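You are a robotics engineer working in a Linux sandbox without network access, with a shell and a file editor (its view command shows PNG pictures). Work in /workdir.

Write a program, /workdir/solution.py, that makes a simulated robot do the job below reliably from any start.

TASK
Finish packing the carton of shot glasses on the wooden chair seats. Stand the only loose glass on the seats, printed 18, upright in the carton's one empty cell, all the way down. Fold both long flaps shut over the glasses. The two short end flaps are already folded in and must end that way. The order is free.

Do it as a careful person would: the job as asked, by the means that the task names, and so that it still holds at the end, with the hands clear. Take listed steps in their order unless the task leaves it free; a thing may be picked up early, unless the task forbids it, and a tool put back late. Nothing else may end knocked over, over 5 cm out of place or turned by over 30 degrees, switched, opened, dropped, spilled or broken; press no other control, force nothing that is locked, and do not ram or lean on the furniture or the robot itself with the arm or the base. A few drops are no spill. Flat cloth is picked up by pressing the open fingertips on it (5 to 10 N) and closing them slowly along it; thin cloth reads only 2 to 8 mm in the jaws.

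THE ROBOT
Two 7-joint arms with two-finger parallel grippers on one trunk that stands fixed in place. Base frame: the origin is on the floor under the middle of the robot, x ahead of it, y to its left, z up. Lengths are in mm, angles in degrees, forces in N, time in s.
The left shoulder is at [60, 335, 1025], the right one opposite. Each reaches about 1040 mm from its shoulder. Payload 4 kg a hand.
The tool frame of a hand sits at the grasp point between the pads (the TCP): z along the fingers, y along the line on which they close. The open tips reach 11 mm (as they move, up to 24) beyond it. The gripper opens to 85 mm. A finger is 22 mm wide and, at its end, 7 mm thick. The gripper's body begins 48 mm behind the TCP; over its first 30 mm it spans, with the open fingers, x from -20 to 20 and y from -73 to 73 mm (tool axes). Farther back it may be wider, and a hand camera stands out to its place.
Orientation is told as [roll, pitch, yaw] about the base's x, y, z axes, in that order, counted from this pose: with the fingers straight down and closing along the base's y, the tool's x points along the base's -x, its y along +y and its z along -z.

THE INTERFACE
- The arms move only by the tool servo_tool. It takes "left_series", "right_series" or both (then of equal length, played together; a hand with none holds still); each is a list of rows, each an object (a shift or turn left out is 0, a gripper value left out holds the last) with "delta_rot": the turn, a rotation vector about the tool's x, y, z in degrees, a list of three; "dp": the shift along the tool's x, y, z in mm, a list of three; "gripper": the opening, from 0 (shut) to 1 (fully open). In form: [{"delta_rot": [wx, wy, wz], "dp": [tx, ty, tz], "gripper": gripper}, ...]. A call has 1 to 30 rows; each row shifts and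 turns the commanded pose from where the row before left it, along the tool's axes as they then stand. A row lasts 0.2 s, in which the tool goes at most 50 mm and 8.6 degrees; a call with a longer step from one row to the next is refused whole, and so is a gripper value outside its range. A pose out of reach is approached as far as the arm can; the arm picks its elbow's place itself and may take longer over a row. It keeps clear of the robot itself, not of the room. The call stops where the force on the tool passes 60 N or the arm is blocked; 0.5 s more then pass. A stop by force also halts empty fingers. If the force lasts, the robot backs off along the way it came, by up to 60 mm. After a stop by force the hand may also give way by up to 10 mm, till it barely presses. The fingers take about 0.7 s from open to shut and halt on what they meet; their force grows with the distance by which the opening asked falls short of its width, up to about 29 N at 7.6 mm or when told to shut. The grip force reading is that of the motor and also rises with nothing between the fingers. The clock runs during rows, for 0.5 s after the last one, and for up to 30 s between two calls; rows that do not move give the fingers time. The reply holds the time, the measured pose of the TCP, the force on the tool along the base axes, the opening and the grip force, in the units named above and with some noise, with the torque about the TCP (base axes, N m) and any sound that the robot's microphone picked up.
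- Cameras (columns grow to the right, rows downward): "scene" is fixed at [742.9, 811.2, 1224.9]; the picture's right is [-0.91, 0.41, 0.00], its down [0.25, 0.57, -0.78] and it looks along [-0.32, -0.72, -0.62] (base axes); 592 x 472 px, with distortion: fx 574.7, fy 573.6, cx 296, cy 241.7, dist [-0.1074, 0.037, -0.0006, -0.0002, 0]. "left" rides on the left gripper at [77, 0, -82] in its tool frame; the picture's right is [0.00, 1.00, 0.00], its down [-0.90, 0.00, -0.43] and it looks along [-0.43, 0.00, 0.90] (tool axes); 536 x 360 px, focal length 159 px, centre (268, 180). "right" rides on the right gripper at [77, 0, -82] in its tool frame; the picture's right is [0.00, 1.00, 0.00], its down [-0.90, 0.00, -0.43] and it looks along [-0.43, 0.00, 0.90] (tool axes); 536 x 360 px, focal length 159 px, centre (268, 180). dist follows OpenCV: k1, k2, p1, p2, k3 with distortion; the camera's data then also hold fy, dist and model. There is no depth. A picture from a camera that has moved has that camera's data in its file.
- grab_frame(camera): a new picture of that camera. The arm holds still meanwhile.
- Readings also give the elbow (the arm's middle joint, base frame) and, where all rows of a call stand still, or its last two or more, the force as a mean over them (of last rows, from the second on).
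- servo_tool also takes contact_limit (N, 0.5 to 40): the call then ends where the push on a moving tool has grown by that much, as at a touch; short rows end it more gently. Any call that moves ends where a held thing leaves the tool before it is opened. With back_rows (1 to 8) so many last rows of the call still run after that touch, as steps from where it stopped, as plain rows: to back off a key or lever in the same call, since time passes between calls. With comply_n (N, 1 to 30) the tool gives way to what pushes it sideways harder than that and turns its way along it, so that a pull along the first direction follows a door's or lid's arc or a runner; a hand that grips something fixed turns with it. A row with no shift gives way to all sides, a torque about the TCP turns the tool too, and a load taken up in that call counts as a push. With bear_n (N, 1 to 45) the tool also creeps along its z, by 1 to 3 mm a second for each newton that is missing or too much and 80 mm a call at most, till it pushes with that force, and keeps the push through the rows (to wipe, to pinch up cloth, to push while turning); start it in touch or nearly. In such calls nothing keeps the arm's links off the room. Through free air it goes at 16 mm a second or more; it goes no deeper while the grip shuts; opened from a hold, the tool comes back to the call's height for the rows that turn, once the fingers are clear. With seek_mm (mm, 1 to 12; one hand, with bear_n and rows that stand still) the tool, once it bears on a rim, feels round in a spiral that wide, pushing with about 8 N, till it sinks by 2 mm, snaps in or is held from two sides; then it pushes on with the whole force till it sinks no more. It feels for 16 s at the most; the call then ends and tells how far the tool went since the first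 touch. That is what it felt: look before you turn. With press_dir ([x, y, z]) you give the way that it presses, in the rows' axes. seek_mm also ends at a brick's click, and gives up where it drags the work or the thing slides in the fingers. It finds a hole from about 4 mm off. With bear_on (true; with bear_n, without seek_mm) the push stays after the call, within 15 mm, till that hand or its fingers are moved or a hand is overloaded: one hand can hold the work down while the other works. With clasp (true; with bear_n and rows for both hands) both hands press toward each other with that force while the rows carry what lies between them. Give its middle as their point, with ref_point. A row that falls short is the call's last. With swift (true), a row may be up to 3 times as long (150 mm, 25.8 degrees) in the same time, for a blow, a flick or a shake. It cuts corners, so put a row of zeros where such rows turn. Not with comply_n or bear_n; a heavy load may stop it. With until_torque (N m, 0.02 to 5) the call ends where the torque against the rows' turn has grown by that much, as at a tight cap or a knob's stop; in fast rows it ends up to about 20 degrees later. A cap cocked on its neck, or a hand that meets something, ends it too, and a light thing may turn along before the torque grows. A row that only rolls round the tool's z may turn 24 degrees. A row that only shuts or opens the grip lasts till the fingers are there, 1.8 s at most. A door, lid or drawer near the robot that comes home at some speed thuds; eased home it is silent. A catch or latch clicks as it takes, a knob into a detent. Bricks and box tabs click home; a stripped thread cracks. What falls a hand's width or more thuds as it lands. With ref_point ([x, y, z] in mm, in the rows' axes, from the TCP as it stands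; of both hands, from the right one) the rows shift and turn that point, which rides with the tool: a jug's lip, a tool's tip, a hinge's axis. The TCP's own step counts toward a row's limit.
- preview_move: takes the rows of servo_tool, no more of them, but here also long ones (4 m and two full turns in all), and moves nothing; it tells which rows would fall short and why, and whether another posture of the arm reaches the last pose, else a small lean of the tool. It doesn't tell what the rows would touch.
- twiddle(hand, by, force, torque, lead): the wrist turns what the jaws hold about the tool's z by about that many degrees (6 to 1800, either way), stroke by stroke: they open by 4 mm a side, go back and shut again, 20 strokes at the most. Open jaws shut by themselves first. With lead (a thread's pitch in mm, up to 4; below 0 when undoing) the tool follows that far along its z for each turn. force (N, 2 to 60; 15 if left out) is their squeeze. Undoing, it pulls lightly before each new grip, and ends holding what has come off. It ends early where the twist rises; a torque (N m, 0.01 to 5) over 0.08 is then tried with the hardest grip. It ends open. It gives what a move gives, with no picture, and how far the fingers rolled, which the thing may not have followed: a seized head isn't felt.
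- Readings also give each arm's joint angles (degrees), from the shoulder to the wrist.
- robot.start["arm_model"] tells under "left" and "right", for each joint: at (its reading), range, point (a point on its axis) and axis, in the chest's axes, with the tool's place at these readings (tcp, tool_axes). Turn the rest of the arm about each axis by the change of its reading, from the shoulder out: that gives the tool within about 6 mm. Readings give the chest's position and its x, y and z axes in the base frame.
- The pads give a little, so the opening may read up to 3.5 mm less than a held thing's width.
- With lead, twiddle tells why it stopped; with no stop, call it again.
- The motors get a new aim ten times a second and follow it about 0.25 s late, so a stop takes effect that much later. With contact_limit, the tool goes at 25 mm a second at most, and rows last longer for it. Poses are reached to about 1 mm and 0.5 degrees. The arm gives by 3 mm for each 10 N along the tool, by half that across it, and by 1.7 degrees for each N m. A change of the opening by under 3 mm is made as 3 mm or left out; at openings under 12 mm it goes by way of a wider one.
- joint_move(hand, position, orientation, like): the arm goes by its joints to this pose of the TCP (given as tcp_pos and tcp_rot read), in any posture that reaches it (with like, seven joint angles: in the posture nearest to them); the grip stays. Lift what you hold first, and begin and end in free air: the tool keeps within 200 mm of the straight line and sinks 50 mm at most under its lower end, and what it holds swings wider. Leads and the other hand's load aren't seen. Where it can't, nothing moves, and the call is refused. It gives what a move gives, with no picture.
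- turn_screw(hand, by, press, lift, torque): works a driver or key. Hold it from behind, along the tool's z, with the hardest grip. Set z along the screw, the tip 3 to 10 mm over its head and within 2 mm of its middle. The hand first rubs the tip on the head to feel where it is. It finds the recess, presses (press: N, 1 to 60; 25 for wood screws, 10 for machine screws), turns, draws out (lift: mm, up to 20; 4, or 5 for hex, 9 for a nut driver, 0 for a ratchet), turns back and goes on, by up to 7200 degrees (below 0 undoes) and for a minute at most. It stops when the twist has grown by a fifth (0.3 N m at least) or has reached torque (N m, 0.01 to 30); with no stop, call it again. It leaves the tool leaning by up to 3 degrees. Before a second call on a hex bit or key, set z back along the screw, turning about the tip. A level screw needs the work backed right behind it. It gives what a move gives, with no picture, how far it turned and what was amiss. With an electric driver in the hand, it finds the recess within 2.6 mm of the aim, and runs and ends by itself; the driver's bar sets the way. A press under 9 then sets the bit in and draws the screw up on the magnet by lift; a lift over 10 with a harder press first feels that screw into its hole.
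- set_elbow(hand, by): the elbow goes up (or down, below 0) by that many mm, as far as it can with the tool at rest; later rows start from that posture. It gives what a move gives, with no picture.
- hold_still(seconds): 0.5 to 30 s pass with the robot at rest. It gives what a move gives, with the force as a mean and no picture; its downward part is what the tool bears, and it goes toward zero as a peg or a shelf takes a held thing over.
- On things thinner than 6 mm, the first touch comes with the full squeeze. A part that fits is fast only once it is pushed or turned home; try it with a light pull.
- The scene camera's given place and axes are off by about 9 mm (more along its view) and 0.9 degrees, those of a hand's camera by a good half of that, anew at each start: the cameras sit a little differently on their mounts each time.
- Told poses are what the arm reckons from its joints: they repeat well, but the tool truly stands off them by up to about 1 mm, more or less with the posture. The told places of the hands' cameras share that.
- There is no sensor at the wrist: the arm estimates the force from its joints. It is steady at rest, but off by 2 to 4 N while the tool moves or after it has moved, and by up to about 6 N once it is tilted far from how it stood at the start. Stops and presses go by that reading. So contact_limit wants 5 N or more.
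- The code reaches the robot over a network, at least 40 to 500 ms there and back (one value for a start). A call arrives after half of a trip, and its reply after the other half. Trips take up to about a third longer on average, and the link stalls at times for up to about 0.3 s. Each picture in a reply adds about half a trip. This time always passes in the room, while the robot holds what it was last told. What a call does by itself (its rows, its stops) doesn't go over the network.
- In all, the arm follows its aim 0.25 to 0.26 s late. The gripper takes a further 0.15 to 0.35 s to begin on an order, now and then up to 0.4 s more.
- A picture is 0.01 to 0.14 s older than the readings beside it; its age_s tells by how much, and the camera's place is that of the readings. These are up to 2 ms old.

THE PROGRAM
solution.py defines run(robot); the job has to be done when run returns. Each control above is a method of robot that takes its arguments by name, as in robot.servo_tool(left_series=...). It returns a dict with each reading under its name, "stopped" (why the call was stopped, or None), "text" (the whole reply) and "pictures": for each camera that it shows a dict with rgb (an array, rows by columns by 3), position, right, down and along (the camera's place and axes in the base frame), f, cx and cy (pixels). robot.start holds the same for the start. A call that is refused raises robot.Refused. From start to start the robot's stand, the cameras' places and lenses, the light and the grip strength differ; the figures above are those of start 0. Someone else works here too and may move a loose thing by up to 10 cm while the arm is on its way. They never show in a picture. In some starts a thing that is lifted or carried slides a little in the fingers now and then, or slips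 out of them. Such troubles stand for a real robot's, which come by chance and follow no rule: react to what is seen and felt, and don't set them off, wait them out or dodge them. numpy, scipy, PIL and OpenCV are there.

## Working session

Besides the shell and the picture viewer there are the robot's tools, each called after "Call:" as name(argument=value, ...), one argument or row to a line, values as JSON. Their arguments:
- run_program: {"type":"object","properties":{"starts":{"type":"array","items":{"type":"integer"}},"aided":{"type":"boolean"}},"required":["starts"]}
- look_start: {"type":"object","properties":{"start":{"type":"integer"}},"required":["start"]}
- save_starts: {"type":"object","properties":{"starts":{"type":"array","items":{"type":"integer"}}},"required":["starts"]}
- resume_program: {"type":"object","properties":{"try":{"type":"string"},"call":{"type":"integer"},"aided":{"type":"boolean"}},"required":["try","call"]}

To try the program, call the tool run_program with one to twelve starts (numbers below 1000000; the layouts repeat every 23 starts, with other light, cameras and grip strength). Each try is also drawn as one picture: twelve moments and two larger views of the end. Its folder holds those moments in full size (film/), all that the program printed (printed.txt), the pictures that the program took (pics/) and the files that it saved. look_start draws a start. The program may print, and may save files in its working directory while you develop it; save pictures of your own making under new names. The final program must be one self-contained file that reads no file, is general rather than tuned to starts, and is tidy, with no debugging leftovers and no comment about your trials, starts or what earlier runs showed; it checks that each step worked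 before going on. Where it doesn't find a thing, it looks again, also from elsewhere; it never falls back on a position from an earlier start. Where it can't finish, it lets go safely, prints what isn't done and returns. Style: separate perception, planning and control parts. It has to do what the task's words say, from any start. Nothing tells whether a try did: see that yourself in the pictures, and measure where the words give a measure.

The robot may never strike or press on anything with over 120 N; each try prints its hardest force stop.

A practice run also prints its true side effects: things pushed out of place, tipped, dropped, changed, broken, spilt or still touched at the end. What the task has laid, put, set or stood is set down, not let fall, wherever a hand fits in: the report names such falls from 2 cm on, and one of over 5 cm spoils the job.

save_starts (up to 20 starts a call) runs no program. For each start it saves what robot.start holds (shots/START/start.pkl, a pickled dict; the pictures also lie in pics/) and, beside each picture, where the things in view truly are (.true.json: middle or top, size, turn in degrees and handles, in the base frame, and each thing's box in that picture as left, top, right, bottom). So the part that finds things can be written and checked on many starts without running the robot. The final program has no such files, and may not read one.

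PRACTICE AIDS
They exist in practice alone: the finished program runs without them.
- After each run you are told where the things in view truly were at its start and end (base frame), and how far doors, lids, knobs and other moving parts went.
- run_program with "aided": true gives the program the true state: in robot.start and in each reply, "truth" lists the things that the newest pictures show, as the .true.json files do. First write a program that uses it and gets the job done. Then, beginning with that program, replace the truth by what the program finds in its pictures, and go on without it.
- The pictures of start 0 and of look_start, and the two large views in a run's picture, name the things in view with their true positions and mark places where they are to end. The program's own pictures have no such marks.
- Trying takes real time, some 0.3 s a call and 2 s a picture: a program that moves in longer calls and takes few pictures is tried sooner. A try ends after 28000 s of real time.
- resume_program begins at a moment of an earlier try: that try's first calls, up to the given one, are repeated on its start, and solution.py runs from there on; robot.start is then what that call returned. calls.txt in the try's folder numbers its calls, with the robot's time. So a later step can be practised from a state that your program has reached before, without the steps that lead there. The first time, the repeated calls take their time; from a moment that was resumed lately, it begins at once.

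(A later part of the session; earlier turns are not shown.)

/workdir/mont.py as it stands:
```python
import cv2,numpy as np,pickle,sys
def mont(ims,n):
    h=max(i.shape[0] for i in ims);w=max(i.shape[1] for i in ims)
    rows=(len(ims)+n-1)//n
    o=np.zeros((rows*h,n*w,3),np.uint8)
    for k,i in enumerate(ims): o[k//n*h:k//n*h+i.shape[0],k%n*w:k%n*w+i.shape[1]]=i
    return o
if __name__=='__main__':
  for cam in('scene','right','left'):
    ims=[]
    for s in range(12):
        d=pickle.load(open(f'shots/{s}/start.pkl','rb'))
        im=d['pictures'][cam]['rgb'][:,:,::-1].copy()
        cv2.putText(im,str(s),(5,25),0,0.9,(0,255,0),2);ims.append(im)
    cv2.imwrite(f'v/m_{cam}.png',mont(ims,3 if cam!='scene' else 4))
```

```bash
cd /workdir; cat > summ.py <<'E'
import json,pickle,glob,sys
import numpy as np
def truth(s):
    th={};gl={}
    for c in ('scene','left','right'):
        for t in json.load(open(f'shots/{s}/pics/000_{c}.true.json'))['things']:
            if t['name']=='glass': gl[tuple(t['centre'])]=t
            else: th[t['name']]=t
    return th,gl
if __name__=='__main__':
  names=set()
  for s in range(23):
    th,gl=truth(s)
    d=pickle.load(open(f'shots/{s}/start.pkl','rb'))
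    w=th['carton b wide flap'];n=th['carton b narrow flap']
    c=(np.array(w['pivot'])+n['pivot'])/2
    loose=[g['centre'] for g in gl.values() if g['foot_top_z'][0]<c[2]-68.5]
    cell=[(k,v['top']) for k,v in th.items() if 'cell' in k]
    names|=set(th)
    print(s,c,w['axis'],w['now'],n['now'],'glass',np.array(loose)-c,[(k[9:-5],(np.array(v)-c).tolist()) for k,v in cell],'ring',np.array(th.get('ring light head',{'centre':c})['centre'])-c)
    print('       L',d['left_tcp_pos'],'R',d['right_tcp_pos'],d['right_tcp_rot'],'cam',d['pictures']['scene']['position'],d['chest position'][2],d['pictures']['left']['f'],d['pictures']['right']['f'])
  for nme in names:
    for s in range(23):
        th,_=truth(s)
        if nme in th:
            c=(np.array(th['carton b wide flap']['pivot'])+th['carton b narrow flap']['pivot'])/2
            print(s,c,{k:v for k,v in th[nme].items() if k!='box'});break
E
python3 summ.py
```

```text
0 [540.   69.5 452. ] [1.0, 0.0, 0.0] 112.0 112.0 glass [[ -50.  -319.5  -39. ]] [] ring [ 112.  -454.5  361. ]
       L [477.4, 259.3, 674.8] R [522.2, -150.1, 738.4] [0.1, -0.1, -0.1] cam [ 742.9  811.2 1224.9] 1024.8 158.7 158.7
1 [490.  119.5 452. ] [1.0, 0.0, 0.0] 112.0 112.0 glass [[ -50.  -319.5  -39. ]] [('second row middle', [-27.0, 0.5, -67.0])] ring [ 112.  -454.5  361. ]
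       L [456.3, 295.6, 748.2] R [522.3, -151.5, 741.7] [0.0, -0.1, 0.0] cam [ 748.3  381.6 1142.5] 1024.8 158.7 158.7
2 [540.  119.5 452. ] [1.0, 0.0, 0.0] 112.0 112.0 glass [[ -50.  -319.5  -39. ]] [('second row middle', [-27.0, 0.5, -67.0])] ring [ 112.  -454.5  361. ]
       L [450.2, 304.2, 732.3] R [524.8, -139.6, 703.5] [0.0, 0.0, -0.1] cam [ 830.8 -165.  1173.1] 1024.8 158.7 158.7
3 [540.   69.5 452. ] [1.0, 0.0, 0.0] 112.0 112.0 glass [[ -50.  -319.5  -39. ]] [('second row middle', [-27.0, 0.5, -67.0])] ring [ 112.  -454.5  361. ]
       L [496.9, 219.7, 714.2] R [528.1, -128.6, 747.5] [0.1, 0.0, -0.4] cam [ 904.9   21.1 1120.7] 1024.9 158.7 158.7
4 [490.  119.5 452. ] [1.0, 0.0, 0.0] 112.0 112.0 glass [[ -50.  -319.5  -39. ]] [('second row middle', [-27.0, 0.5, -67.0])] ring [ 112.  -454.5  361. ]
       L [533.5, 400.6, 713.5] R [530.7, -115.8, 761.2] [0.0, 0.0, -0.1] cam [ 838.5  350.7 1195.7] 1025.0 158.7 158.7
5 [540.  119.5 452. ] [1.0, 0.0, 0.0] 112.0 112.0 glass [[ -50.  -319.5  -39. ]] [('second row middle', [-27.0, 0.5, -67.0])] ring [ 112.  -454.5  361. ]
       L [483.6, 248.9, 726.8] R [536.0, -87.8, 738.9] [0.0, 0.0, -0.1] cam [ 847.5  -40.1 1182.6] 1024.6 158.7 158.7
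6 [540.   69.5 452. ] [1.0, 0.0, 0.0] 112.0 112.0 glass [[ -50.  -319.5  -39. ]] [('second row middle', [-27.0, 0.5, -67.0])] ring [0. 0. 0.]
       L [475.7, 262.6, 774.8] R [525.8, -137.2, 692.2] [0.0, 0.0, 0.0] cam [ 865.1  257.6 1140.8] 1025.2 158.7 158.7
7 [490.  119.5 452. ] [1.0, 0.0, 0.0] 112.0 112.0 glass [[ -50.  -319.5  -39. ]] [('second row middle', [-27.0, 0.5, -67.0])] ring [ 112.  -454.5  361. ]
       L [518.0, 413.8, 671.7] R [530.0, -119.4, 710.4] [0.0, 0.0, 0.0] cam [ 849.6  372.8 1176. ] 1024.7 158.7 158.7
8 [540.  119.5 452. ] [1.0, 0.0, 0.0] 112.0 112.0 glass [[ -50.  -319.5  -39. ]] [('second row middle', [-27.0, 0.5, -67.0])] ring [ 112.  -454.5  361. ]
       L [483.6, 247.9, 683.1] R [519.2, -161.6, 773.7] [0.0, 0.0, -0.1] cam [ 867.   285.5 1099.6] 1024.8 158.7 158.7
9 [540.   69.5 452. ] [1.0, 0.0, 0.0] 112.0 112.0 glass [[ -50.  -319.5  -39. ]] [('second row middle', [-27.0, 0.5, -67.0])] ring [ 112.  -454.5  361. ]
       L [478.4, 258.0, 767.2] R [522.5, -149.5, 705.6] [0.0, 0.0, 0.0] cam [ 879.5 -188.3 1153.7] 1024.9 158.7 158.7
10 [490.  119.5 452. ] [1.0, 0.0, 0.0] 112.0 112.0 glass [[ -50.  -319.5  -39. ]] [('second row middle', [-27.0, 0.5, -67.0])] ring [ 112.  -454.5  361. ]
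       L [475.0, 334.4, 708.0] R [527.0, -132.7, 764.9] [0.1, -0.1, -0.1] cam [ 787.1 -130.5 1216.6] 1024.8 158.7 158.7
11 [540.  119.5 452. ] [1.0, 0.0, 0.0] 112.0 112.0 glass [[ -50.  -319.5  -39. ]] [('second row middle', [-27.0, 0.5, -67.0])] ring [ 112.  -454.5  361. ]
       L [468.3, 275.8, 771.6] R [523.4, -144.5, 697.7] [0.0, 0.0, 0.0] cam [ 708.   364.3 1186.7] 1024.6 158.7 158.7
12 [490.  119.5 452. ] [1.0, 0.0, 0.0] 112.0 112.0 glass [[ -50.  -319.5  -39. ]] [('second row middle', [-27.0, 0.5, -67.0])] ring [ 112.  -454.5  361. ]
       L [465.4, 350.5, 768.8] R [586.5, -143.4, 724.0] [0.0, 0.0, 0.0] cam [ 945.2  210.3 1147.2] 1025.0 158.7 158.7
13 [540.  119.5 452. ] [1.0, 0.0, 0.0] 112.0 112.0 glass [[ -50.  -319.5  -39. ]] [('second row middle', [-27.0, 0.5, -67.0])] ring [ 112.  -454.5  361. ]
       L [537.6, 301.8, 717.0] R [526.6, -130.6, 713.7] [0.0, 0.1, 0.0] cam [ 904.7  455.7 1485.4] 1025.0 158.7 158.7
14 [490.  119.5 452. ] [1.0, 0.0, 0.0] 112.0 112.0 glass [[ -50.  -319.5  -39. ]] [('second row middle', [-27.0, 0.5, -67.0])] ring [ 112.  -454.5  361. ]
       L [460.9, 288.3, 762.4] R [528.4, -127.7, 754.8] [0.0, 0.0, -0.2] cam [  90.4  561.7 1066.3] 1024.7 158.7 158.7
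15 [540.  119.5 452. ] [1.0, 0.0, 0.0] 112.0 112.0 glass [[ -50.  -319.5  -39. ]] [('second row middle', [-27.0, 0.5, -67.0])] ring [ 112.  -454.5  361. ]
       L [461.7, 286.7, 759.8] R [577.7, -193.1, 708.2] [0.0, 0.0, 0.0] cam [ 880.4   90.8 1182.7] 1024.8 158.7 158.7
16 [540.  119.5 452. ] [1.0, 0.0, 0.0] 112.0 112.0 glass [[ -50.  -319.5  -39. ]] [('second row middle', [-27.0, 0.5, -67.0])] ring [ 112.  -454.5  361. ]
       L [607.6, 439.7, 748.4] R [512.7, -180.9, 770.0] [0.0, 0.0, -0.1] cam [ 874.3  477.9 1205.1] 1024.8 158.7 158.7
17 [540.  119.5 452. ] [1.0, 0.0, 0.0] 112.0 112.0 glass [[ -50.  -319.5  -39. ]] [('second row middle', [-27.0, 0.5, -67.0])] ring [ 112.  -454.5  361. ]
       L [508.1, 312.2, 778.9] R [530.8, -116.2, 753.2] [0.0, 0.0, -0.1] cam [ 931.6 -118.3 1141.7] 1024.7 158.7 158.7
18 [540.  119.5 452. ] [1.0, 0.0, 0.0] 112.0 112.0 glass [[ -50.  -319.5  -39. ]] [('second row middle', [-27.0, 0.5, -67.0])] ring [ 112.  -454.5  361. ]
       L [552.7, 341.2, 687.6] R [534.6, -94.7, 749.4] [0.0, 0.0, 0.0] cam [ 910.6  141.6 1165. ] 1024.9 158.7 158.7
19 [540.  119.5 452. ] [1.0, 0.0, 0.0] 112.0 112.0 glass [[ -50.  -319.5  -39. ]] [('second row middle', [-27.0, 0.5, -67.0])] ring [ 112.  -454.5  361. ]
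       L [476.4, 261.7, 737.4] R [528.7, -124.2, 685.7] [0.0, 0.0, -0.1] cam [ 884.5 -117.1 1133.3] 1024.6 158.7 158.7
20 [540.  119.5 452. ] [1.0, 0.0, 0.0] 112.0 112.0 glass [[ -50.  -319.5  -39. ]] [('second row middle', [-27.0, 0.5, -67.0])] ring [ 112.  -454.5  361. ]
       L [460.1, 289.4, 754.3] R [529.1, -124.8, 724.9] [0.0, 0.0, -0.1] cam [  62.4  523.7 1051.9] 1024.8 158.7 158.7
21 [540.  119.5 452. ] [1.0, 0.0, 0.0] 112.0 112.0 glass [[ -50.  -319.5  -39. ]] [('second row middle', [-28.0, 0.5, -67.0])] ring [ 112.  -454.5  361. ]
       L [600.5, 421.2, 717.0] R [566.7, -153.5, 731.0] [0.1, 0.0, 0.0] cam [872.2 658.7 999.2] 1024.7 158.7 158.7
22 [540.  119.5 452. ] [1.0, 0.0, 0.0] 112.0 112.0 glass [[ -50.  -319.5  -39. ]] [('second row middle', [-27.0, 0.5, -67.0])] ring [ 112.  -454.5  361. ]
       L [467.5, 356.7, 699.9] R [535.6, -94.4, 756.6] [0.0, -0.1, -0.1] cam [ 828.2  422.5 1125.6] 1024.8 158.7 158.7
0 [540.   69.5 452. ] {'name': 'carton b narrow flap', 'centre': [540.0, 166.0, 483.0], 'handles': [[540.0, 176.0, 509.0]], 'moves': 'turns', 'axis': [-1.0, 0.0, 0.0], 'pivot': [540.0, 153.0, 452.0], 'now': 112.0, 'shut_open': [0.0, 170.0]}
1 [490.  119.5 452. ] {'name': 'right wooden chair', 'centre': [610.0, -239.0, 495.0], 'size': [541.0, 419.0, 990.0], 'yaw': 178.0, 'tilt': 0, 'foot_top_z': [0.0, 990.0]}
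0 [540.   69.5 452. ] {'name': 'smallest bag pack', 'centre': [733.0, 275.0, 438.0], 'corners': [[685.0, 217.0, 437.0], [791.0, 226.0, 439.0], [782.0, 332.0, 437.0], [676.0, 323.0, 437.0]], 'top_z': 446.0}
0 [540.   69.5 452. ] {'name': 'carton b far dust flap', 'centre': [631.0, 70.0, 450.0], 'handles': [[615.0, 70.0, 450.0]], 'moves': 'turns', 'axis': [0.0, 1.0, 0.0], 'pivot': [651.0, 70.0, 450.0], 'now': -0.0, 'shut_open': [0.0, 125.0]}
0 [540.   69.5 452. ] {'name': 'short bag pack', 'centre': [720.0, 270.0, 422.0], 'size': [126.0, 150.0, 16.0], 'yaw': -94.0, 'tilt': 0, 'foot_top_z': [414.0, 430.0]}
0 [540.   69.5 452. ] {'name': 'carton b near dust flap', 'centre': [449.0, 70.0, 450.0], 'handles': [[465.0, 70.0, 450.0]], 'moves': 'turns', 'axis': [0.0, -1.0, 0.0], 'pivot': [429.0, 70.0, 450.0], 'now': -0.0, 'shut_open': [0.0, 125.0]}
1 [490.  119.5 452. ] {'name': 'ring light power button', 'centre': [584.0, -322.0, 406.0], 'handles': [[584.0, -322.0, 407.0]], 'moves': 'slides', 'axis': [0.0, 0.0, -1.0], 'now': -0.0, 'shut_open': [0.0, 2.0]}
1 [490.  119.5 452. ] {'name': 'ring light', 'centre': [628.0, -309.0, 556.0], 'size': [170.0, 281.0, 348.0], 'yaw': 180.0, 'tilt': 0, 'foot_top_z': [382.0, 730.0]}
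4 [490.  119.5 452. ] {'name': 'left wooden chair', 'centre': [628.0, 184.0, 495.0], 'size': [541.0, 414.0, 990.0], 'yaw': 178.0, 'tilt': 0, 'foot_top_z': [0.0, 990.0]}
0 [540.   69.5 452. ] {'name': 'ring light head', 'centre': [652.0, -385.0, 813.0], 'handles': [[569.0, -363.0, 898.0]], 'moves': 'turns', 'axis': [-0.26, -0.97, 0.0], 'pivot': [729.0, -414.0, 720.0], 'now': 0.0, 'shut_open': [-55.0, 8.0]}
0 [540.   69.5 452. ] {'name': 'carton', 'centre': [540.0, 70.0, 416.0], 'size': [224.0, 169.0, 69.0], 'yaw': 180.0, 'tilt': 0, 'foot_top_z': [382.0, 451.0]}
0 [540.   69.5 452. ] {'name': 'carton b wide flap', 'centre': [540.0, -32.0, 499.0], 'handles': [[540.0, -49.0, 540.0]], 'moves': 'turns', 'axis': [1.0, 0.0, 0.0], 'pivot': [540.0, -14.0, 452.0], 'now': 112.0, 'shut_open': [0.0, 170.0]}
4 [490.  119.5 452. ] {'name': 'long bag pack', 'centre': [656.0, 315.0, 390.0], 'size': [136.0, 190.0, 16.0], 'yaw': -92.0, 'tilt': 0, 'foot_top_z': [382.0, 398.0]}
4 [490.  119.5 452. ] {'name': 'medium bag pack', 'centre': [660.0, 317.0, 406.0], 'size': [131.0, 175.0, 16.0], 'yaw': -88.0, 'tilt': 0, 'foot_top_z': [398.0, 414.0]}
1 [490.  119.5 452. ] {'name': 'carton B second row middle cell', 'top': [463.0, 120.0, 385.0], 'size': [53.0, 53.0], 'yaw': 180.0}
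0 [540.   69.5 452. ] {'name': 'divider', 'centre': [540.0, 70.0, 413.0], 'size': [216.0, 161.0, 56.0], 'yaw': 180.0, 'tilt': 0, 'foot_top_z': [385.0, 441.0]}
```

```bash
cd /workdir; mkdir -p dev; cat > dev/lib0.py <<'E'
import numpy as np, cv2, pickle
from scipy.spatial.transform import Rotation as Rot
R0=np.diag([-1.,1.,-1.])
def rpy(r=0,p=0,y=0): return Rot.from_euler('xyz',[r,p,y],degrees=True).as_matrix()@R0
class Rig:
    def __init__(s,robot):
        s.r=robot; s.last=robot.start; s.log=[]
    def pose(s,h):
        return np.array(s.last[h+'_tcp_pos'],float), rpy(*s.last[h+'_tcp_rot'])
    def rows(s,p,R,p1,R1,step=40,rstep=8,grip=None):
        rv=Rot.from_matrix(R.T@R1).as_rotvec()
        n=int(max(1,np.ceil(np.linalg.norm(p1-p)/step),np.ceil(np.degrees(np.linalg.norm(rv))/rstep)))
        out=[];d=(p1-p)/n;dR=Rot.from_rotvec(rv/n).as_matrix()
        for i in range(n):
            row={'dp':(R.T@d).tolist(),'delta_rot':np.degrees(rv/n).tolist()}
            if grip is not None: row['gripper']=grip
            out.append(row);R=R@dR
        return out
    def go(s,h,p1,R1=None,step=40,rstep=8,grip=None,**kw):
        p,R=s.pose(h)
        if R1 is None:R1=R
        rows=s.rows(p,R,np.array(p1,float),R1,step,rstep,grip)
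        for i in range(0,len(rows),30):
            s.last=s.r.servo_tool(**{h+'_series':rows[i:i+30]},**kw)
            if s.last['stopped']:break
        s.show(h,p1)
        return s.last
    def show(s,h,tag=''):
        l=s.last
        print(np.round(tag,1) if not isinstance(tag,str) else tag,'->',l['time_s'],l[h+'_tcp_pos'],l[h+'_tcp_rot'],'F',l[h+'_force'],'o',l[h+'_opening'],l[h+'_gripper_force'],l['stopped'] or '',list(l.get('pictures',{})))
    def grip(s,h,g):
        s.last=s.r.servo_tool(**{h+'_series':[{'gripper':g}]}); s.show(h,'grip')
    def pic(s,c,tag=''):
        l=s.r.grab_frame(camera=c)
        s.log.append((tag,c,l)); 
        pickle.dump(s.log,open('log.pkl','wb'))
        return l
def flaps(l):
    return {t['name'][9:]:t['now'] for t in l['truth'] if 'flap' in t['name']}
E
cat > dev/e1.py <<'E'
def run(robot):
    g=Rig(robot)
    print(type(robot.start['truth']), str(robot.start['truth'])[:300])
    print([a for a in dir(robot) if not a.startswith('_')])
    C=np.array([540,119.5,452.]); G=C+[-50,-319.5,-8]
    g.go('left',[450,330,750],rpy())
    g.go('right',G+[0,0,150],rpy()); print(g.last['text']); print(g.last.keys())
    l=g.pic('right','g150'); print(l['text'],l.keys())
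    g.go('right',G+[0,0,60],rpy()); g.pic('right','g60')
    g.go('right',G+[0,0,20],rpy()); g.pic('right','g20')
    g.go('right',G+[0,0,170],rpy())
    K=C+[-27.5,0,0]
    g.go('right',K+[0,0,150],rpy()); g.pic('right','c150')
    g.go('right',K+[0,0,120],rpy(0,0,45),grip=0.6); g.pic('right','c120y45')
    g.go('right',K+[0,0,120],rpy(0,0,-45)); g.pic('right','c120y-45')
    g.go('right',K+[0,0,50],rpy(0,0,-45)); g.pic('right','c50y-45');g.pic('scene','s')
    g.go('right',K+[0,0,150],rpy(0,0,-45))
E
cat dev/lib0.py dev/e1.py > solution.py
```

```text
(no output)
```

Call:
run_program(
  starts=[2],
  aided=true,
)

```text
start 2: the program ran to its end; ended at 19 s after 18 calls; force stops 0; side effects: none; picture: runs/003_start2/film.png
truly, at the start (base frame, mm): glass middle [490.0, -200.0, 413.0], turned 180.0 degrees; carton B second row middle cell top [513.0, 120.0, 385.0], turned 180.0 degrees; carton b wide flap middle [540.0, 18.0, 499.0], turned to 112.0 degrees (shut 0.0, open 170.0); carton b narrow flap middle [540.0, 216.0, 483.0], turned to 112.0 degrees (shut 0.0, open 170.0); ring light head middle [652.0, -335.0, 813.0], turned to 0.0 degrees (shut -55.0, open 8.0); right wooden chair middle [660.0, -239.0, 495.0], turned 178.0 degrees; carton b near dust flap middle [449.0, 120.0, 450.0], turned to -0.0 degrees (shut 0.0, open 125.0); ring light middle [678.0, -309.0, 556.0], turned 180.0 degrees; glass middle [458.0, 175.0, 416.0], turned 120.0 degrees; glass middle [513.0, 175.0, 416.0], turned 37.0 degrees; glass middle [513.0, 65.0, 416.0], turned -173.0 degrees; glass middle [568.0, 65.0, 416.0], turned -115.0 degrees; glass middle [458.0, 65.0, 416.0], turned -18.0 degrees; glass middle [568.0, 175.0, 416.0], turned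 -109.0 degrees; glass middle [623.0, 65.0, 416.0], turned -33.0 degrees; glass middle [458.0, 120.0, 416.0], turned -144.0 degrees
truly, at the end (base frame, mm): glass middle [490.0, -200.0, 413.0], turned 180.0 degrees; carton B second row middle cell top [513.0, 120.0, 385.0], turned 180.0 degrees; carton b wide flap middle [540.0, 18.0, 499.0], turned to 112.0 degrees (shut 0.0, open 170.0); carton b narrow flap middle [540.0, 216.0, 483.0], turned to 112.0 degrees (shut 0.0, open 170.0); carton b near dust flap middle [449.0, 120.0, 450.0], turned to -0.0 degrees (shut 0.0, open 125.0); divider middle [540.0, 120.0, 413.0], turned 180.0 degrees; carton b far dust flap middle [631.0, 120.0, 450.0], turned to -0.0 degrees (shut 0.0, open 125.0); glass middle [513.0, 65.0, 416.0], turned -173.0 degrees; glass middle [458.0, 120.0, 416.0], turned -144.0 degrees; glass middle [568.0, 120.0, 416.0], turned -118.0 degrees; glass middle [513.0, 175.0, 416.0], turned 37.0 degrees; carton middle [540.0, 120.0, 416.0], turned 180.0 degrees; glass middle [458.0, 65.0, 416.0], turned -18.0 degrees; glass middle [568.0, 65.0, 416.0], turned -115.0 degrees; glass middle [458.0, 175.0, 416.0], turned 120.0 degrees; glass middle [568.0, 175.0, 416.0], turned -109.0 degrees
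truly, parts that move: carton b wide flap turns from 0 (shut) to 170 (open) degrees: 112 at the start, 112 to 112 on the way, 112 at the end; carton b narrow flap turns from 0 (shut) to 170 (open) degrees: 112 at the start, 112 to 112 on the way, 112 at the end; ring light head turns from -55 (shut) to 8 (open) degrees: 0 at the start, 0 to 0 on the way, 0 at the end; carton b near dust flap turns from 0 (shut) to 125 (open) degrees: -0 at the start, -0 to -0 on the way, -0 at the end; carton b far dust flap turns from 0 (shut) to 125 (open) degrees: -0 at the start, -0 to -0 on the way, -0 at the end
 [51.0, 51.0, 62.0], 'yaw': 180.0, 'tilt': 0, 'foot_top_z': [382.0, 444.0]}, {'name': 'carton B second row middle cell', 'top': [513.0, 120.0, 385.0], 'size': [53.0, 53.0], 'yaw': 180.0}, {'name': 'carton b wide flap', 'centre': [540.0, 18.
['Refused', 'start']
[450 330 750] -> 1.3 [449.8, 329.4, 750.0] [0.0, -0.1, -0.2] F [0.4, 1.2, -1.4] o 85.2 0.0  []
[ 490. -200.  594.] -> 2.6 [490.3, -199.8, 594.1] [0.1, -0.1, 0.0] F [0.9, 1.7, 1.2] o 85.2 0.1  []
time_s: 2.6
left_tcp_pos: [449.7, 329.4, 750.0]
left_tcp_rot: [0.0, -0.1, -0.2]
left_force: [0.2, 1.4, -1.4]
left_ft_torque: [-0.19, 0.21, -0.19]
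left_opening: 85.2
left_gripper_force: 0.0
left_joint angles: [-19.4, 43.6, -27.6, 116.9, 41.0, 29.2, 141.6]
left_elbow: [330.1, 431.0, 1332.0]
right_tcp_pos: [490.3, -199.8, 594.1]
right_tcp_rot: [0.1, -0.1, 0.0]
right_force: [0.9, 1.7, 1.2]
right_ft_torque: [-0.25, 0.08, 0.06]
right_opening: 85.2
right_gripper_force: 0.1
right_joint angles: [9.9, 64.7, -9.9, 102.6, 35.1, 15.6, 131.8]
right_elbow: [435.1, -270.0, 1204.9]
right joints allow a turn about the tool's z of: [360.0, -70.0]
chest position: [0.1, -0.1, 1024.8]
chest axes: [[1.0, 0.0, 0.0], [0.0, 1.0, 0.0], [0.0, 0.0, 1.0]]
dict_keys(['stopped', 'text', 'time_s', 'left_tcp_pos', 'left_tcp_rot', 'left_force', 'left_ft_torque', 'left_opening', 'left_gripper_force', 'left_joint angles', 'left_elbow', 'right_tcp_pos', 'right_tcp_rot', 'right_force', 'right_ft_torque', 'right_opening', 'right_gripper_force', 'right_joint angles', 'right_elbow', "right joints allow a turn about the tool's z of", 'chest position', 'chest axes', 'truth', 'pictures'])
taken dict_keys(['stopped', 'text', 'taken', 'truth', 'pictures'])
[ 490. -200.  504.] -> 3.9 [490.2, -200.0, 503.8] [0.0, 0.0, 0.0] F [0.3, -1.0, 0.9] o 85.2 0.1  []
[ 490. -200.  464.] -> 5.0 [489.3, -200.3, 464.4] [0.0, 0.0, -0.1] F [1.5, -1.0, -1.0] o 85.2 0.0  []
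[ 490. -200.  614.] -> 7.2 [490.7, -198.5, 612.9] [0.0, 0.0, -0.1] F [1.6, -0.2, 0.2] o 85.2 0.0  []
[512.5 119.5 602. ] -> 10.2 [513.0, 118.4, 602.4] [0.0, 0.0, -0.1] F [2.2, 0.6, -1.4] o 85.2 0.0  []
[512.5 119.5 572. ] -> 12.8 [510.9, 120.7, 571.8] [0.0, 0.1, 45.2] F [0.6, 0.5, 0.9] o 51.2 0.2  []
[512.5 119.5 572. ] -> 15.9 [512.0, 118.7, 572.0] [-0.1, -0.2, -44.9] F [-0.1, 0.7, 1.2] o 51.2 0.0  []
[512.5 119.5 502. ] -> 17.2 [512.7, 119.5, 501.6] [0.0, 0.1, -45.3] F [0.1, -2.3, -0.1] o 51.2 0.2  []
[512.5 119.5 602. ] -> 18.8 [512.4, 119.3, 602.0] [0.1, 0.1, -44.8] F [0.6, -1.1, 0.9] o 51.2 0.0  []
```

```bash
cd /workdir; ls -R runs/003_start2 | head -50; cat runs/003_start2/calls.txt; cat runs/003_start2/pics/*right.json; python3 -c "
import cv2,glob
from mont import mont
fs=sorted(glob.glob('runs/003_start2/pics/*right.png'))[-7:]
print(fs)
ims=[cv2.resize(cv2.imread(f)[20:300,128:408],None,fx=2.2,fy=2.2,interpolation=cv2.INTER_CUBIC) for f in fs[1:]]
cv2.imwrite('v/a.png',mont(ims,3))
"
```

```text
runs/003_start2:
calls.txt
film
film.png
log.pkl
pics
printed.txt
solution.py

runs/003_start2/film:
00_0s.png
01_0s.png
02_5s.png
03_5s.png
04_10s.png
05_10s.png
06_16s.png
07_16s.png
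08_17s.png
09_17s.png
10_19s.png
11_19s.png

runs/003_start2/pics:
000_left.json
000_left.png
000_right.json
000_right.png
000_scene.json
000_scene.png
003_right.json
003_right.png
005_right.json
005_right.png
007_right.json
007_right.png
012_right.json
012_right.png
014_right.json
014_right.png
017_right.json
017_right.png
019_right.json
019_right.png
020_scene.json
020_scene.png
1 1.3 s servo_tool
2 2.6 s servo_tool
3 2.7 s grab_frame
4 3.9 s servo_tool
5 4.0 s grab_frame
6 5.0 s servo_tool
7 5.0 s grab_frame
8 7.2 s servo_tool
9 10.2 s servo_tool
10 10.3 s grab_frame
11 12.8 s servo_tool
12 12.9 s grab_frame
13 15.9 s servo_tool
14 16.0 s grab_frame
15 17.2 s servo_tool
16 17.3 s grab_frame
17 17.4 s grab_frame
18 18.8 s servo_tool
{"position": [445.5, -139.9, 783.3], "right": [0.0008, 1.0, 0.0001], "down": [0.9025, -0.0008, 0.4306], "along": [0.4306, -0.0002, -0.9026], "f": 158.7, "cx": 268.0, "cy": 180.0, "age_s": 0.022}{"position": [410.7, -200.4, 674.2], "right": [0.0008, 1.0, 0.0011], "down": [0.9025, -0.0013, 0.4308], "along": [0.4308, 0.0007, -0.9025], "f": 158.7, "cx": 268.0, "cy": 180.0, "age_s": 0.028}{"position": [410.9, -200.4, 583.8], "right": [0.0008, 1.0, 0.0003], "down": [0.9026, -0.0009, 0.4303], "along": [0.4303, -0.0, -0.9026], "f": 158.7, "cx": 268.0, "cy": 180.0, "age_s": 0.026}{"position": [410.1, -200.4, 544.3], "right": [0.0009, 1.0, 0.0004], "down": [0.9026, -0.001, 0.4305], "along": [0.4305, 0.0, -0.9026], "f": 158.7, "cx": 268.0, "cy": 180.0, "age_s": 0.032}{"position": [433.5, 118.3, 682.7], "right": [0.001, 1.0, 0.0004], "down": [0.9026, -0.0011, 0.4305], "along": [0.4305, -0.0002, -0.9026], "f": 158.7, "cx": 268.0, "cy": 180.0, "age_s": 0.044}{"position": [454.8, 64.0, 651.8], "right": [-0.7092, 0.705, 0.0004], "down": [0.6369, 0.6404, 0.4293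], "along": [0.3024, 0.3046, -0.9032], "f": 158.7, "cx": 268.0, "cy": 180.0, "age_s": 0.023}{"position": [455.7, 175.2, 651.8], "right": [0.7052, 0.709, -0.0004], "down": [0.6396, -0.6359, 0.432], "along": [0.306, -0.3049, -0.9018], "f": 158.7, "cx": 268.0, "cy": 180.0, "age_s": 0.019}{"position": [456.9, 175.4, 581.4], "right": [0.7104, 0.7037, 0.0014], "down": [0.6353, -0.6422, 0.4289], "along": [0.3027, -0.3039, -0.9034], "f": 158.7, "cx": 268.0, "cy": 180.0, "age_s": 0.034}['runs/003_start2/pics/003_right.png', 'runs/003_start2/pics/005_right.png', 'runs/003_start2/pics/007_right.png', 'runs/003_start2/pics/012_right.png', 'runs/003_start2/pics/014_right.png', 'runs/003_start2/pics/017_right.png', 'runs/003_start2/pics/019_right.png']
```

View /workdir/v/a.png

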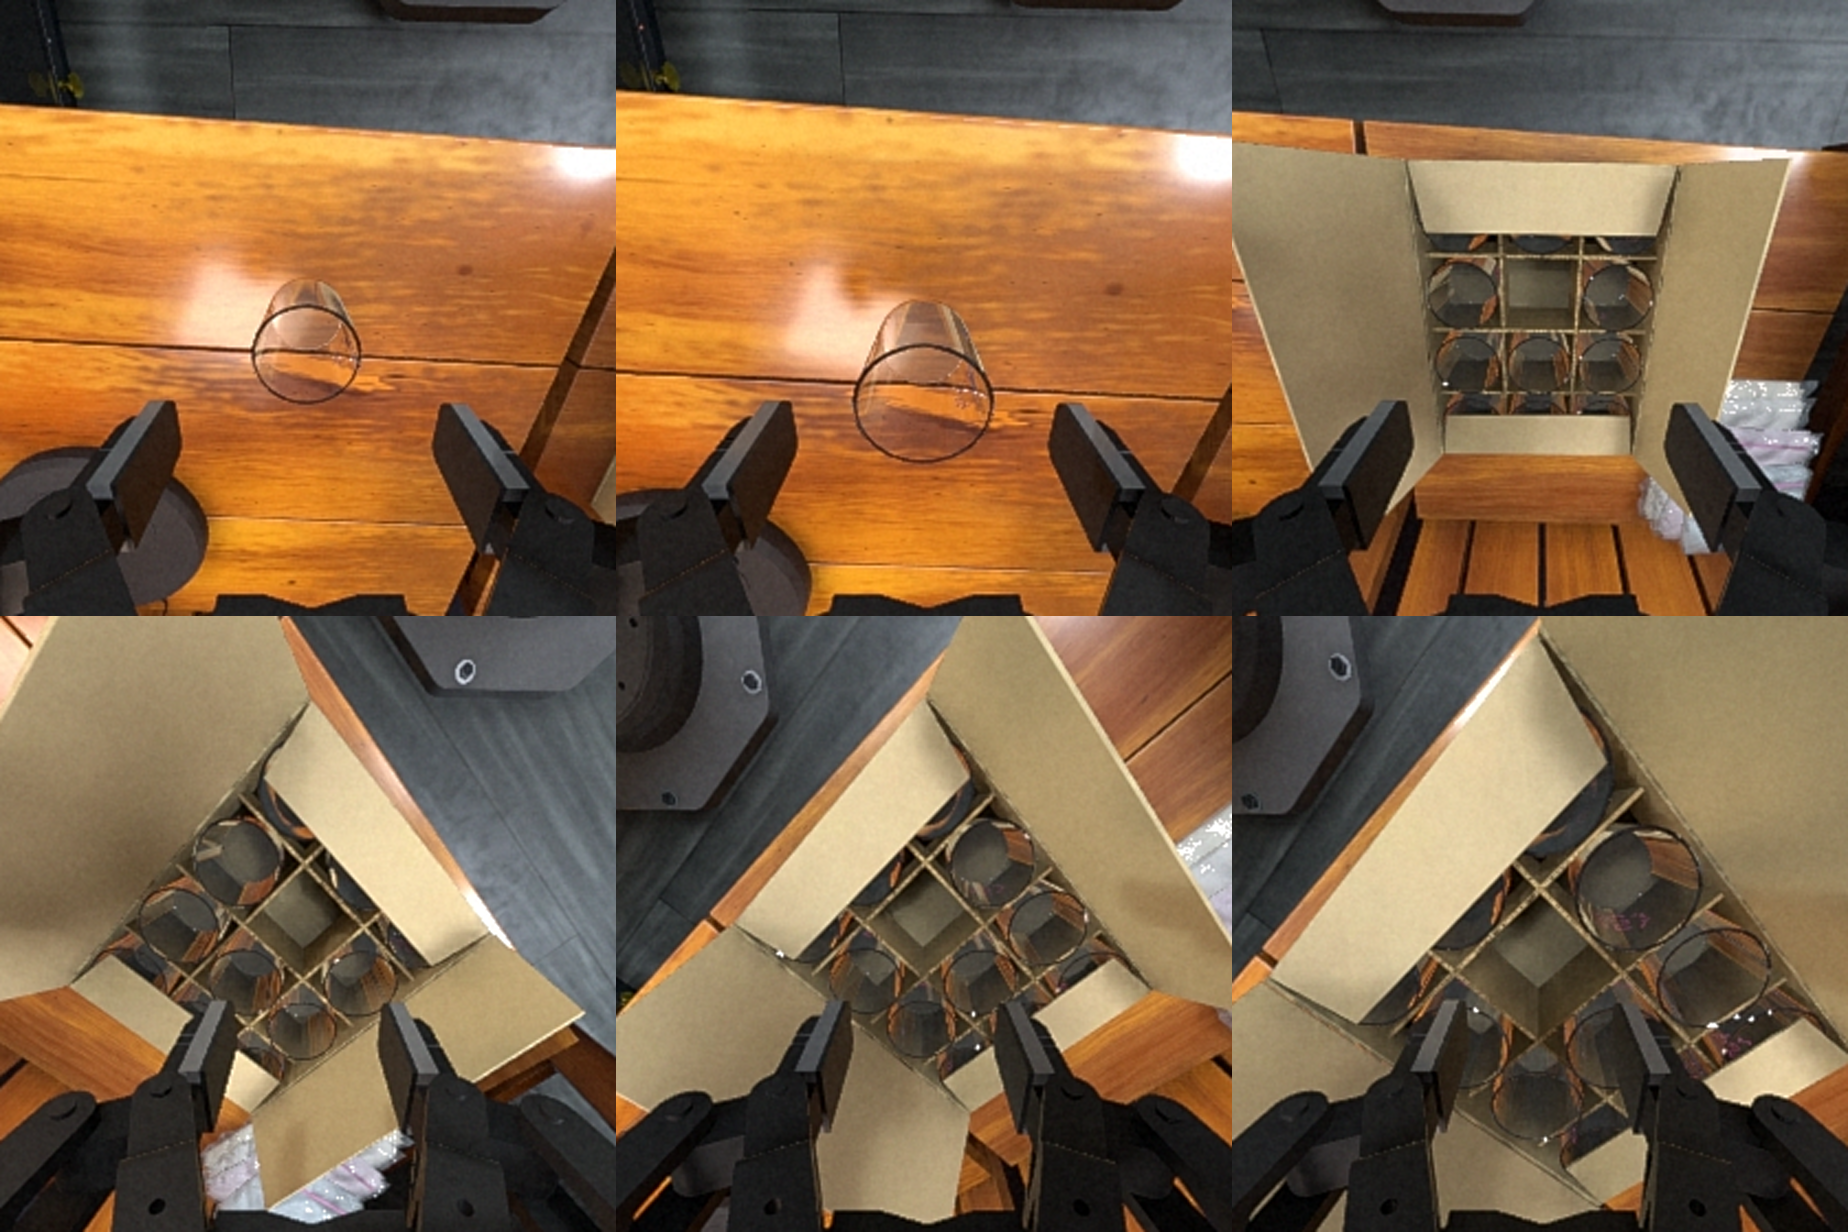

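```bash
cd /workdir; cat > dev/e2.py <<'E'
def gl(l):
    return [(t['centre'],t['tilt']) for t in l['truth'] if t['name']=='glass']
def run(robot):
    g=Rig(robot)
    C=np.array([540,119.5,452.]); G=C+[-50,-319.5,-8]
    g.go('left',[450,330,750],rpy())
    P=G+[0,110,0]
    g.go('right',P+[0,0,150],rpy(0,0,90-180))
    g.go('right',P+[0,0,-20])
    for o in (1,0.75,0.6,0.33,0):
        g.go('right',[P[0],P[1],415],grip=o); g.grip('right',o)
        g.go('right',[P[0],P[1],388],step=1,contact_limit=6)
        g.last=robot.hold_still(seconds=0.5); g.show('right','still')
    g.go('right',P+[0,0,50],grip=1)
    Ry=rpy(0,0,-45)
    g.go('right',G+[0,0,50],Ry)
    for i in range(2):
        g.last=robot.servo_tool(right_series=[{'dp':[0,0,0]}]*2); g.show('right','zero')
    for i in range(3): g.go('right',G+[0,0,50],Ry)
    g.go('right',G+[0,0,12],Ry,step=15)
    for i in range(2): g.go('right',G+[0,0,12],Ry)
    g.pic('right','pre')
    g.grip('right',0.3); g.pic('right','held')
    g.go('right',G+[0,0,150],Ry,step=20); print(gl(g.pic('right','lifted'))[:2])
    K=C+[-27.5,0.5,0]
    g.go('right',K+[0,0,142],Ry,step=30); g.pic('right','over')
    g.go('right',K+[0,0,75],Ry,step=20);g.go('right',K+[0,0,75],Ry,step=20); print(gl(g.pic('right','over2'))[:2])
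    for z in (50,30,15,5):
        g.go('right',K+[0,0,z],Ry,step=3,contact_limit=6)
    print(gl(g.pic('right','in')));g.pic('scene')
    g.grip('right',0.66);print(gl(g.pic('right','rel')))
    g.go('right',K+[0,0,150],Ry,step=20);print(gl(g.pic('right','end')))
E
cat dev/lib0.py dev/e2.py > solution.py
```

```text
(no output)
```

Call:
run_program(
  starts=[2],
  aided=true,
)

```text
start 2: the program ran to its end; ended at 70 s after 53 calls; force stops 0; side effects: none; picture: runs/004_start2/film.png
truly, at the start (base frame, mm): glass middle [490.0, -200.0, 413.0], turned 180.0 degrees; carton B second row middle cell top [513.0, 120.0, 385.0], turned 180.0 degrees; carton b wide flap middle [540.0, 18.0, 499.0], turned to 112.0 degrees (shut 0.0, open 170.0); carton b narrow flap middle [540.0, 216.0, 483.0], turned to 112.0 degrees (shut 0.0, open 170.0); ring light head middle [652.0, -335.0, 813.0], turned to 0.0 degrees (shut -55.0, open 8.0); right wooden chair middle [660.0, -239.0, 495.0], turned 178.0 degrees; carton b near dust flap middle [449.0, 120.0, 450.0], turned to -0.0 degrees (shut 0.0, open 125.0); ring light middle [678.0, -309.0, 556.0], turned 180.0 degrees; glass middle [458.0, 175.0, 416.0], turned 120.0 degrees; glass middle [513.0, 175.0, 416.0], turned 37.0 degrees; glass middle [513.0, 65.0, 416.0], turned -173.0 degrees; glass middle [568.0, 65.0, 416.0], turned -115.0 degrees; glass middle [458.0, 65.0, 416.0], turned -18.0 degrees; glass middle [568.0, 175.0, 416.0], turned -109.0 degrees; glass middle [623.0, 65.0, 416.0], turned -33.0 degrees; glass middle [458.0, 120.0, 416.0], turned -144.0 degrees
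truly, at the end (base frame, mm): glass middle [513.0, 119.0, 484.0], turned 180.0 degrees; carton B second row middle cell top [513.0, 120.0, 385.0], turned 180.0 degrees; carton b wide flap middle [540.0, 86.0, 452.0], turned to -0.0 degrees (shut 0.0, open 170.0); carton b narrow flap middle [540.0, 216.0, 483.0], turned to 112.0 degrees (shut 0.0, open 170.0); carton b near dust flap middle [449.0, 120.0, 450.0], turned to -0.0 degrees (shut 0.0, open 125.0); divider middle [540.0, 120.0, 413.0], turned 180.0 degrees; carton b far dust flap middle [631.0, 120.0, 450.0], turned to -0.0 degrees (shut 0.0, open 125.0); glass middle [458.0, 120.0, 416.0], turned -144.0 degrees; glass middle [513.0, 175.0, 416.0], turned 37.0 degrees; glass middle [513.0, 65.0, 416.0], turned -173.0 degrees; glass middle [568.0, 120.0, 416.0], turned -118.0 degrees; carton middle [540.0, 120.0, 416.0], turned 180.0 degrees; glass middle [458.0, 175.0, 416.0], turned 120.0 degrees; glass middle [458.0, 65.0, 416.0], turned -18.0 degrees; glass middle [568.0, 175.0, 416.0], turned -109.0 degrees; glass middle [568.0, 65.0, 416.0], turned -115.0 degrees
truly, parts that move: carton b wide flap turns from 0 (shut) to 170 (open) degrees: 112 at the start, -0 to 112 on the way, -0 at the end; carton b narrow flap turns from 0 (shut) to 170 (open) degrees: 112 at the start, 112 to 112 on the way, 112 at the end; ring light head turns from -55 (shut) to 8 (open) degrees: 0 at the start, 0 to 0.2 on the way, 0.2 at the end; carton b near dust flap turns from 0 (shut) to 125 (open) degrees: -0 at the start, -0 to -0 on the way, -0 at the end; carton b far dust flap turns from 0 (shut) to 125 (open) degrees: -0 at the start, -0 to -0 on the way, -0 at the end
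.7, -200.2, 593.9] [0.0, 0.0, -45.1] F [-0.3, 1.2, -0.3] o 48.8 27.9  []
[([491.0, -201.0, 551.0], 0), ([513.0, 65.0, 416.0], 0)]
[512.5 120.  594. ] -> 59.1 [511.7, 118.8, 593.8] [0.3, 0.2, -44.7] F [-1.0, 0.4, -1.8] o 48.8 27.7  []
[512.5 120.  527. ] -> 60.6 [512.7, 120.6, 527.0] [-0.1, 0.1, -45.2] F [1.7, 0.2, 1.9] o 48.8 28.2  []
[512.5 120.  527. ] -> 61.4 [511.9, 119.6, 527.5] [0.2, -0.3, -44.7] F [1.5, 0.8, 0.7] o 48.8 27.9  []
[([513.0, 119.0, 485.0], 0), ([458.0, 120.0, 416.0], 0)]
[512.5 120.  502. ] -> 62.7 [513.3, 120.1, 527.4] [0.1, -0.3, -44.7] F [1.9, -0.3, 0.1] o 48.8 27.3 stopped in row 3 (right hand): the force on the tool changed by as much as was asked; the commanded pose now lies on the row's line, as far along as the tool got []
[512.5 120.  482. ] -> 64.0 [512.9, 119.8, 527.4] [0.1, -0.3, -44.7] F [1.8, 0.0, 0.5] o 48.8 27.9 stopped in row 3 (right hand): the force on the tool changed by as much as was asked; the commanded pose now lies on the row's line, as far along as the tool got []
[512.5 120.  467. ] -> 65.2 [513.2, 119.8, 527.3] [-0.1, -0.2, -44.7] F [1.5, -0.9, 0.3] o 48.8 28.1 stopped in row 3 (right hand): the force on the tool changed by as much as was asked; the commanded pose now lies on the row's line, as far along as the tool got []
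[512.5 120.  457. ] -> 66.3 [512.8, 119.6, 527.3] [-0.2, -0.2, -44.7] F [1.4, -0.6, 0.5] o 48.8 27.5 stopped in row 3 (right hand): the force on the tool changed by as much as was asked; the commanded pose now lies on the row's line, as far along as the tool got []
[([513.0, 119.0, 484.0], 0), ([513.0, 175.0, 416.0], 0), ([568.0, 120.0, 416.0], 0), ([458.0, 120.0, 416.0], 0), ([513.0, 65.0, 416.0], 0), ([568.0, 175.0, 416.0], 0), ([458.0, 175.0, 416.0], 0), ([568.0, 65.0, 416.0], 0), ([458.0, 65.0, 416.0], 0)]
grip -> 67.8 [512.6, 119.9, 527.2] [-0.2, -0.2, -45.2] F [0.9, -0.4, 0.2] o 56.0 0.1  []
[([513.0, 119.0, 484.0], 0), ([513.0, 175.0, 416.0], 0), ([458.0, 120.0, 416.0], 0), ([568.0, 120.0, 416.0], 0), ([513.0, 65.0, 416.0], 0), ([458.0, 175.0, 416.0], 0), ([568.0, 175.0, 416.0], 0), ([458.0, 65.0, 416.0], 0), ([568.0, 65.0, 416.0], 0)]
[512.5 120.  602. ] -> 69.4 [512.2, 119.7, 602.7] [-0.1, 0.2, -44.7] F [0.1, 0.5, -1.6] o 56.0 0.1  []
[([513.0, 119.0, 484.0], 0), ([458.0, 120.0, 416.0], 0), ([513.0, 175.0, 416.0], 0), ([513.0, 65.0, 416.0], 0), ([568.0, 120.0, 416.0], 0), ([458.0, 175.0, 416.0], 0), ([458.0, 65.0, 416.0], 0), ([568.0, 175.0, 416.0], 0), ([568.0, 65.0, 416.0], 0)]
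```

```bash
cd /workdir; cut -c1-200 runs/004_start2/printed.txt | head -42
```

```text
[450 330 750] -> 1.3 [449.5, 329.7, 750.0] [0.0, -0.1, -0.2] F [0.2, 1.5, -1.5] o 85.2 0.0  []
[490. -90. 594.] -> 4.3 [490.6, -90.3, 594.5] [-0.1, -0.3, -89.9] F [-0.5, -1.0, 1.1] o 85.2 0.1  []
[490. -90. 424.] -> 5.8 [490.3, -89.0, 423.2] [-0.1, -0.2, -89.7] F [1.3, -1.2, -0.1] o 85.2 0.0  []
[490. -90. 415.] -> 6.6 [489.9, -90.0, 415.5] [-0.1, -0.2, -89.7] F [0.7, -0.9, 0.1] o 85.2 0.0  []
grip -> 7.4 [489.8, -90.0, 415.8] [-0.1, -0.2, -89.7] F [0.8, -1.0, 0.1] o 85.2 0.1  []
[490. -90. 388.] -> 13.5 [490.0, -89.7, 392.8] [0.0, -0.2, -89.7] F [0.7, 0.0, -0.9] o 85.2 0.2 stopped in row 28 (right hand): the force on the tool changed by as much as was asked; the commanded pos
still -> 14.6 [490.0, -89.7, 392.8] [-0.1, -0.2, -89.7] F [0.7, -0.1, -0.9] o 85.2 0.0  []
[490. -90. 415.] -> 15.8 [490.0, -90.5, 415.3] [-0.1, -0.2, -89.7] F [0.0, -0.2, 0.8] o 64.4 0.1  []
grip -> 16.6 [489.7, -90.6, 415.0] [-0.1, -0.2, -89.7] F [-0.1, -0.1, 0.9] o 64.4 0.1  []
[490. -90. 388.] -> 21.1 [489.2, -90.5, 400.1] [-0.1, -0.2, -89.7] F [-0.5, -2.1, 2.0] o 64.4 0.1 stopped in row 19 (right hand): the force on the tool changed by as much as was asked; the commanded p
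still -> 22.1 [489.7, -90.4, 400.0] [0.0, -0.2, -89.7] F [0.3, -1.6, 1.5] o 64.4 0.4  []
[490. -90. 415.] -> 23.5 [489.9, -89.9, 414.4] [0.0, -0.2, -89.7] F [-1.2, 0.4, 0.8] o 51.2 0.1  []
grip -> 24.2 [489.9, -89.9, 414.4] [0.0, -0.2, -89.7] F [-1.2, 0.5, 0.9] o 51.2 0.1  []
[490. -90. 388.] -> 28.1 [490.2, -89.9, 402.8] [0.0, -0.2, -89.7] F [0.0, -0.2, 2.1] o 51.2 0.1 stopped in row 16 (right hand): the force on the tool changed by as much as was asked; the commanded pos
still -> 29.1 [490.2, -89.9, 402.8] [0.0, -0.2, -89.7] F [-0.1, -0.2, 2.0] o 51.2 0.1  []
[490. -90. 415.] -> 30.4 [489.5, -90.3, 415.0] [0.0, -0.2, -89.7] F [-0.5, -0.5, 0.4] o 28.4 0.0  []
grip -> 31.2 [489.3, -90.4, 414.8] [0.0, -0.2, -89.7] F [-0.7, -0.6, 0.6] o 28.4 0.0  []
[490. -90. 388.] -> 34.4 [490.1, -89.8, 405.6] [0.0, -0.2, -89.7] F [0.0, -1.3, 2.9] o 28.4 0.0 stopped in row 13 (right hand): the force on the tool changed by as much as was asked; the commanded pos
still -> 35.5 [489.7, -90.6, 405.6] [0.0, -0.2, -89.7] F [0.2, -1.0, 1.9] o 28.4 0.0  []
[490. -90. 415.] -> 36.7 [489.4, -89.8, 414.9] [0.0, -0.2, -89.7] F [0.8, -1.4, 0.9] o 0.0 19.7  []
grip -> 37.5 [489.6, -89.7, 415.0] [0.0, -0.2, -89.7] F [0.8, -1.5, 1.0] o 0.0 20.1  []
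[490. -90. 388.] -> 40.8 [490.0, -89.7, 406.0] [0.0, -0.2, -89.7] F [-0.4, -0.8, 0.6] o 0.0 18.1 stopped in row 13 (right hand): the force on the tool changed by as much as was asked; the commanded po
still -> 41.8 [490.1, -89.7, 406.0] [0.0, -0.2, -89.7] F [-0.4, -0.6, 0.4] o 0.0 17.6  []
[490. -90. 494.] -> 43.5 [489.8, -90.0, 494.1] [0.0, 0.0, -89.8] F [0.2, -0.4, 0.3] o 84.8 0.1  []
[ 490. -200.  494.] -> 45.3 [489.5, -199.9, 493.6] [0.2, -0.1, -45.0] F [1.8, -1.1, -0.4] o 84.8 0.1  []
zero -> 46.3 [489.6, -200.0, 493.6] [0.1, -0.2, -45.2] F [1.7, -0.8, -0.3] o 84.8 0.1  []
zero -> 47.2 [489.6, -200.0, 493.6] [0.1, -0.2, -45.2] F [1.8, -0.8, -0.3] o 84.8 0.0  []
[ 490. -200.  494.] -> 48.0 [490.4, -200.6, 493.6] [-0.1, 0.3, -44.7] F [1.6, -0.8, 0.0] o 84.8 0.0  []
[ 490. -200.  494.] -> 48.8 [489.5, -199.8, 494.8] [0.1, -0.2, -45.2] F [1.2, -0.8, 0.4] o 84.8 0.0  []
[ 490. -200.  494.] -> 49.6 [490.7, -200.0, 493.8] [0.1, -0.2, -45.2] F [1.5, -1.1, 0.4] o 84.8 0.1  []
[ 490. -200.  456.] -> 50.7 [489.2, -200.0, 456.1] [-0.1, 0.3, -44.7] F [2.0, 0.0, -0.9] o 84.8 0.2  []
[ 490. -200.  456.] -> 51.5 [490.1, -200.7, 456.2] [-0.1, -0.1, -45.1] F [1.7, -0.5, -0.6] o 84.8 0.0  []
[ 490. -200.  456.] -> 52.3 [489.8, -199.1, 456.2] [0.0, 0.0, -45.1] F [1.9, -0.5, -1.0] o 84.8 0.0  []
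grip -> 54.0 [489.9, -199.1, 456.2] [0.0, 0.0, -45.1] F [2.3, -0.7, -0.9] o 48.8 27.7  []
[ 490. -200.  594.] -> 56.1 [489.7, -200.2, 593.9] [0.0, 0.0, -45.1] F [-0.3, 1.2, -0.3] o 48.8 27.9  []
[([491.0, -201.0, 551.0], 0), ([513.0, 65.0, 416.0], 0)]
[512.5 120.  594. ] -> 59.1 [511.7, 118.8, 593.8] [0.3, 0.2, -44.7] F [-1.0, 0.4, -1.8] o 48.8 27.7  []
[512.5 120.  527. ] -> 60.6 [512.7, 120.6, 527.0] [-0.1, 0.1, -45.2] F [1.7, 0.2, 1.9] o 48.8 28.2  []
[512.5 120.  527. ] -> 61.4 [511.9, 119.6, 527.5] [0.2, -0.3, -44.7] F [1.5, 0.8, 0.7] o 48.8 27.9  []
[([513.0, 119.0, 485.0], 0), ([458.0, 120.0, 416.0], 0)]
[512.5 120.  502. ] -> 62.7 [513.3, 120.1, 527.4] [0.1, -0.3, -44.7] F [1.9, -0.3, 0.1] o 48.8 27.3 stopped in row 3 (right hand): the force on the tool changed by as much as was asked; the commanded 
[512.5 120.  482. ] -> 64.0 [512.9, 119.8, 527.4] [0.1, -0.3, -44.7] F [1.8, 0.0, 0.5] o 48.8 27.9 stopped in row 3 (right hand): the force on the tool changed by as much as was asked; the commanded p
```

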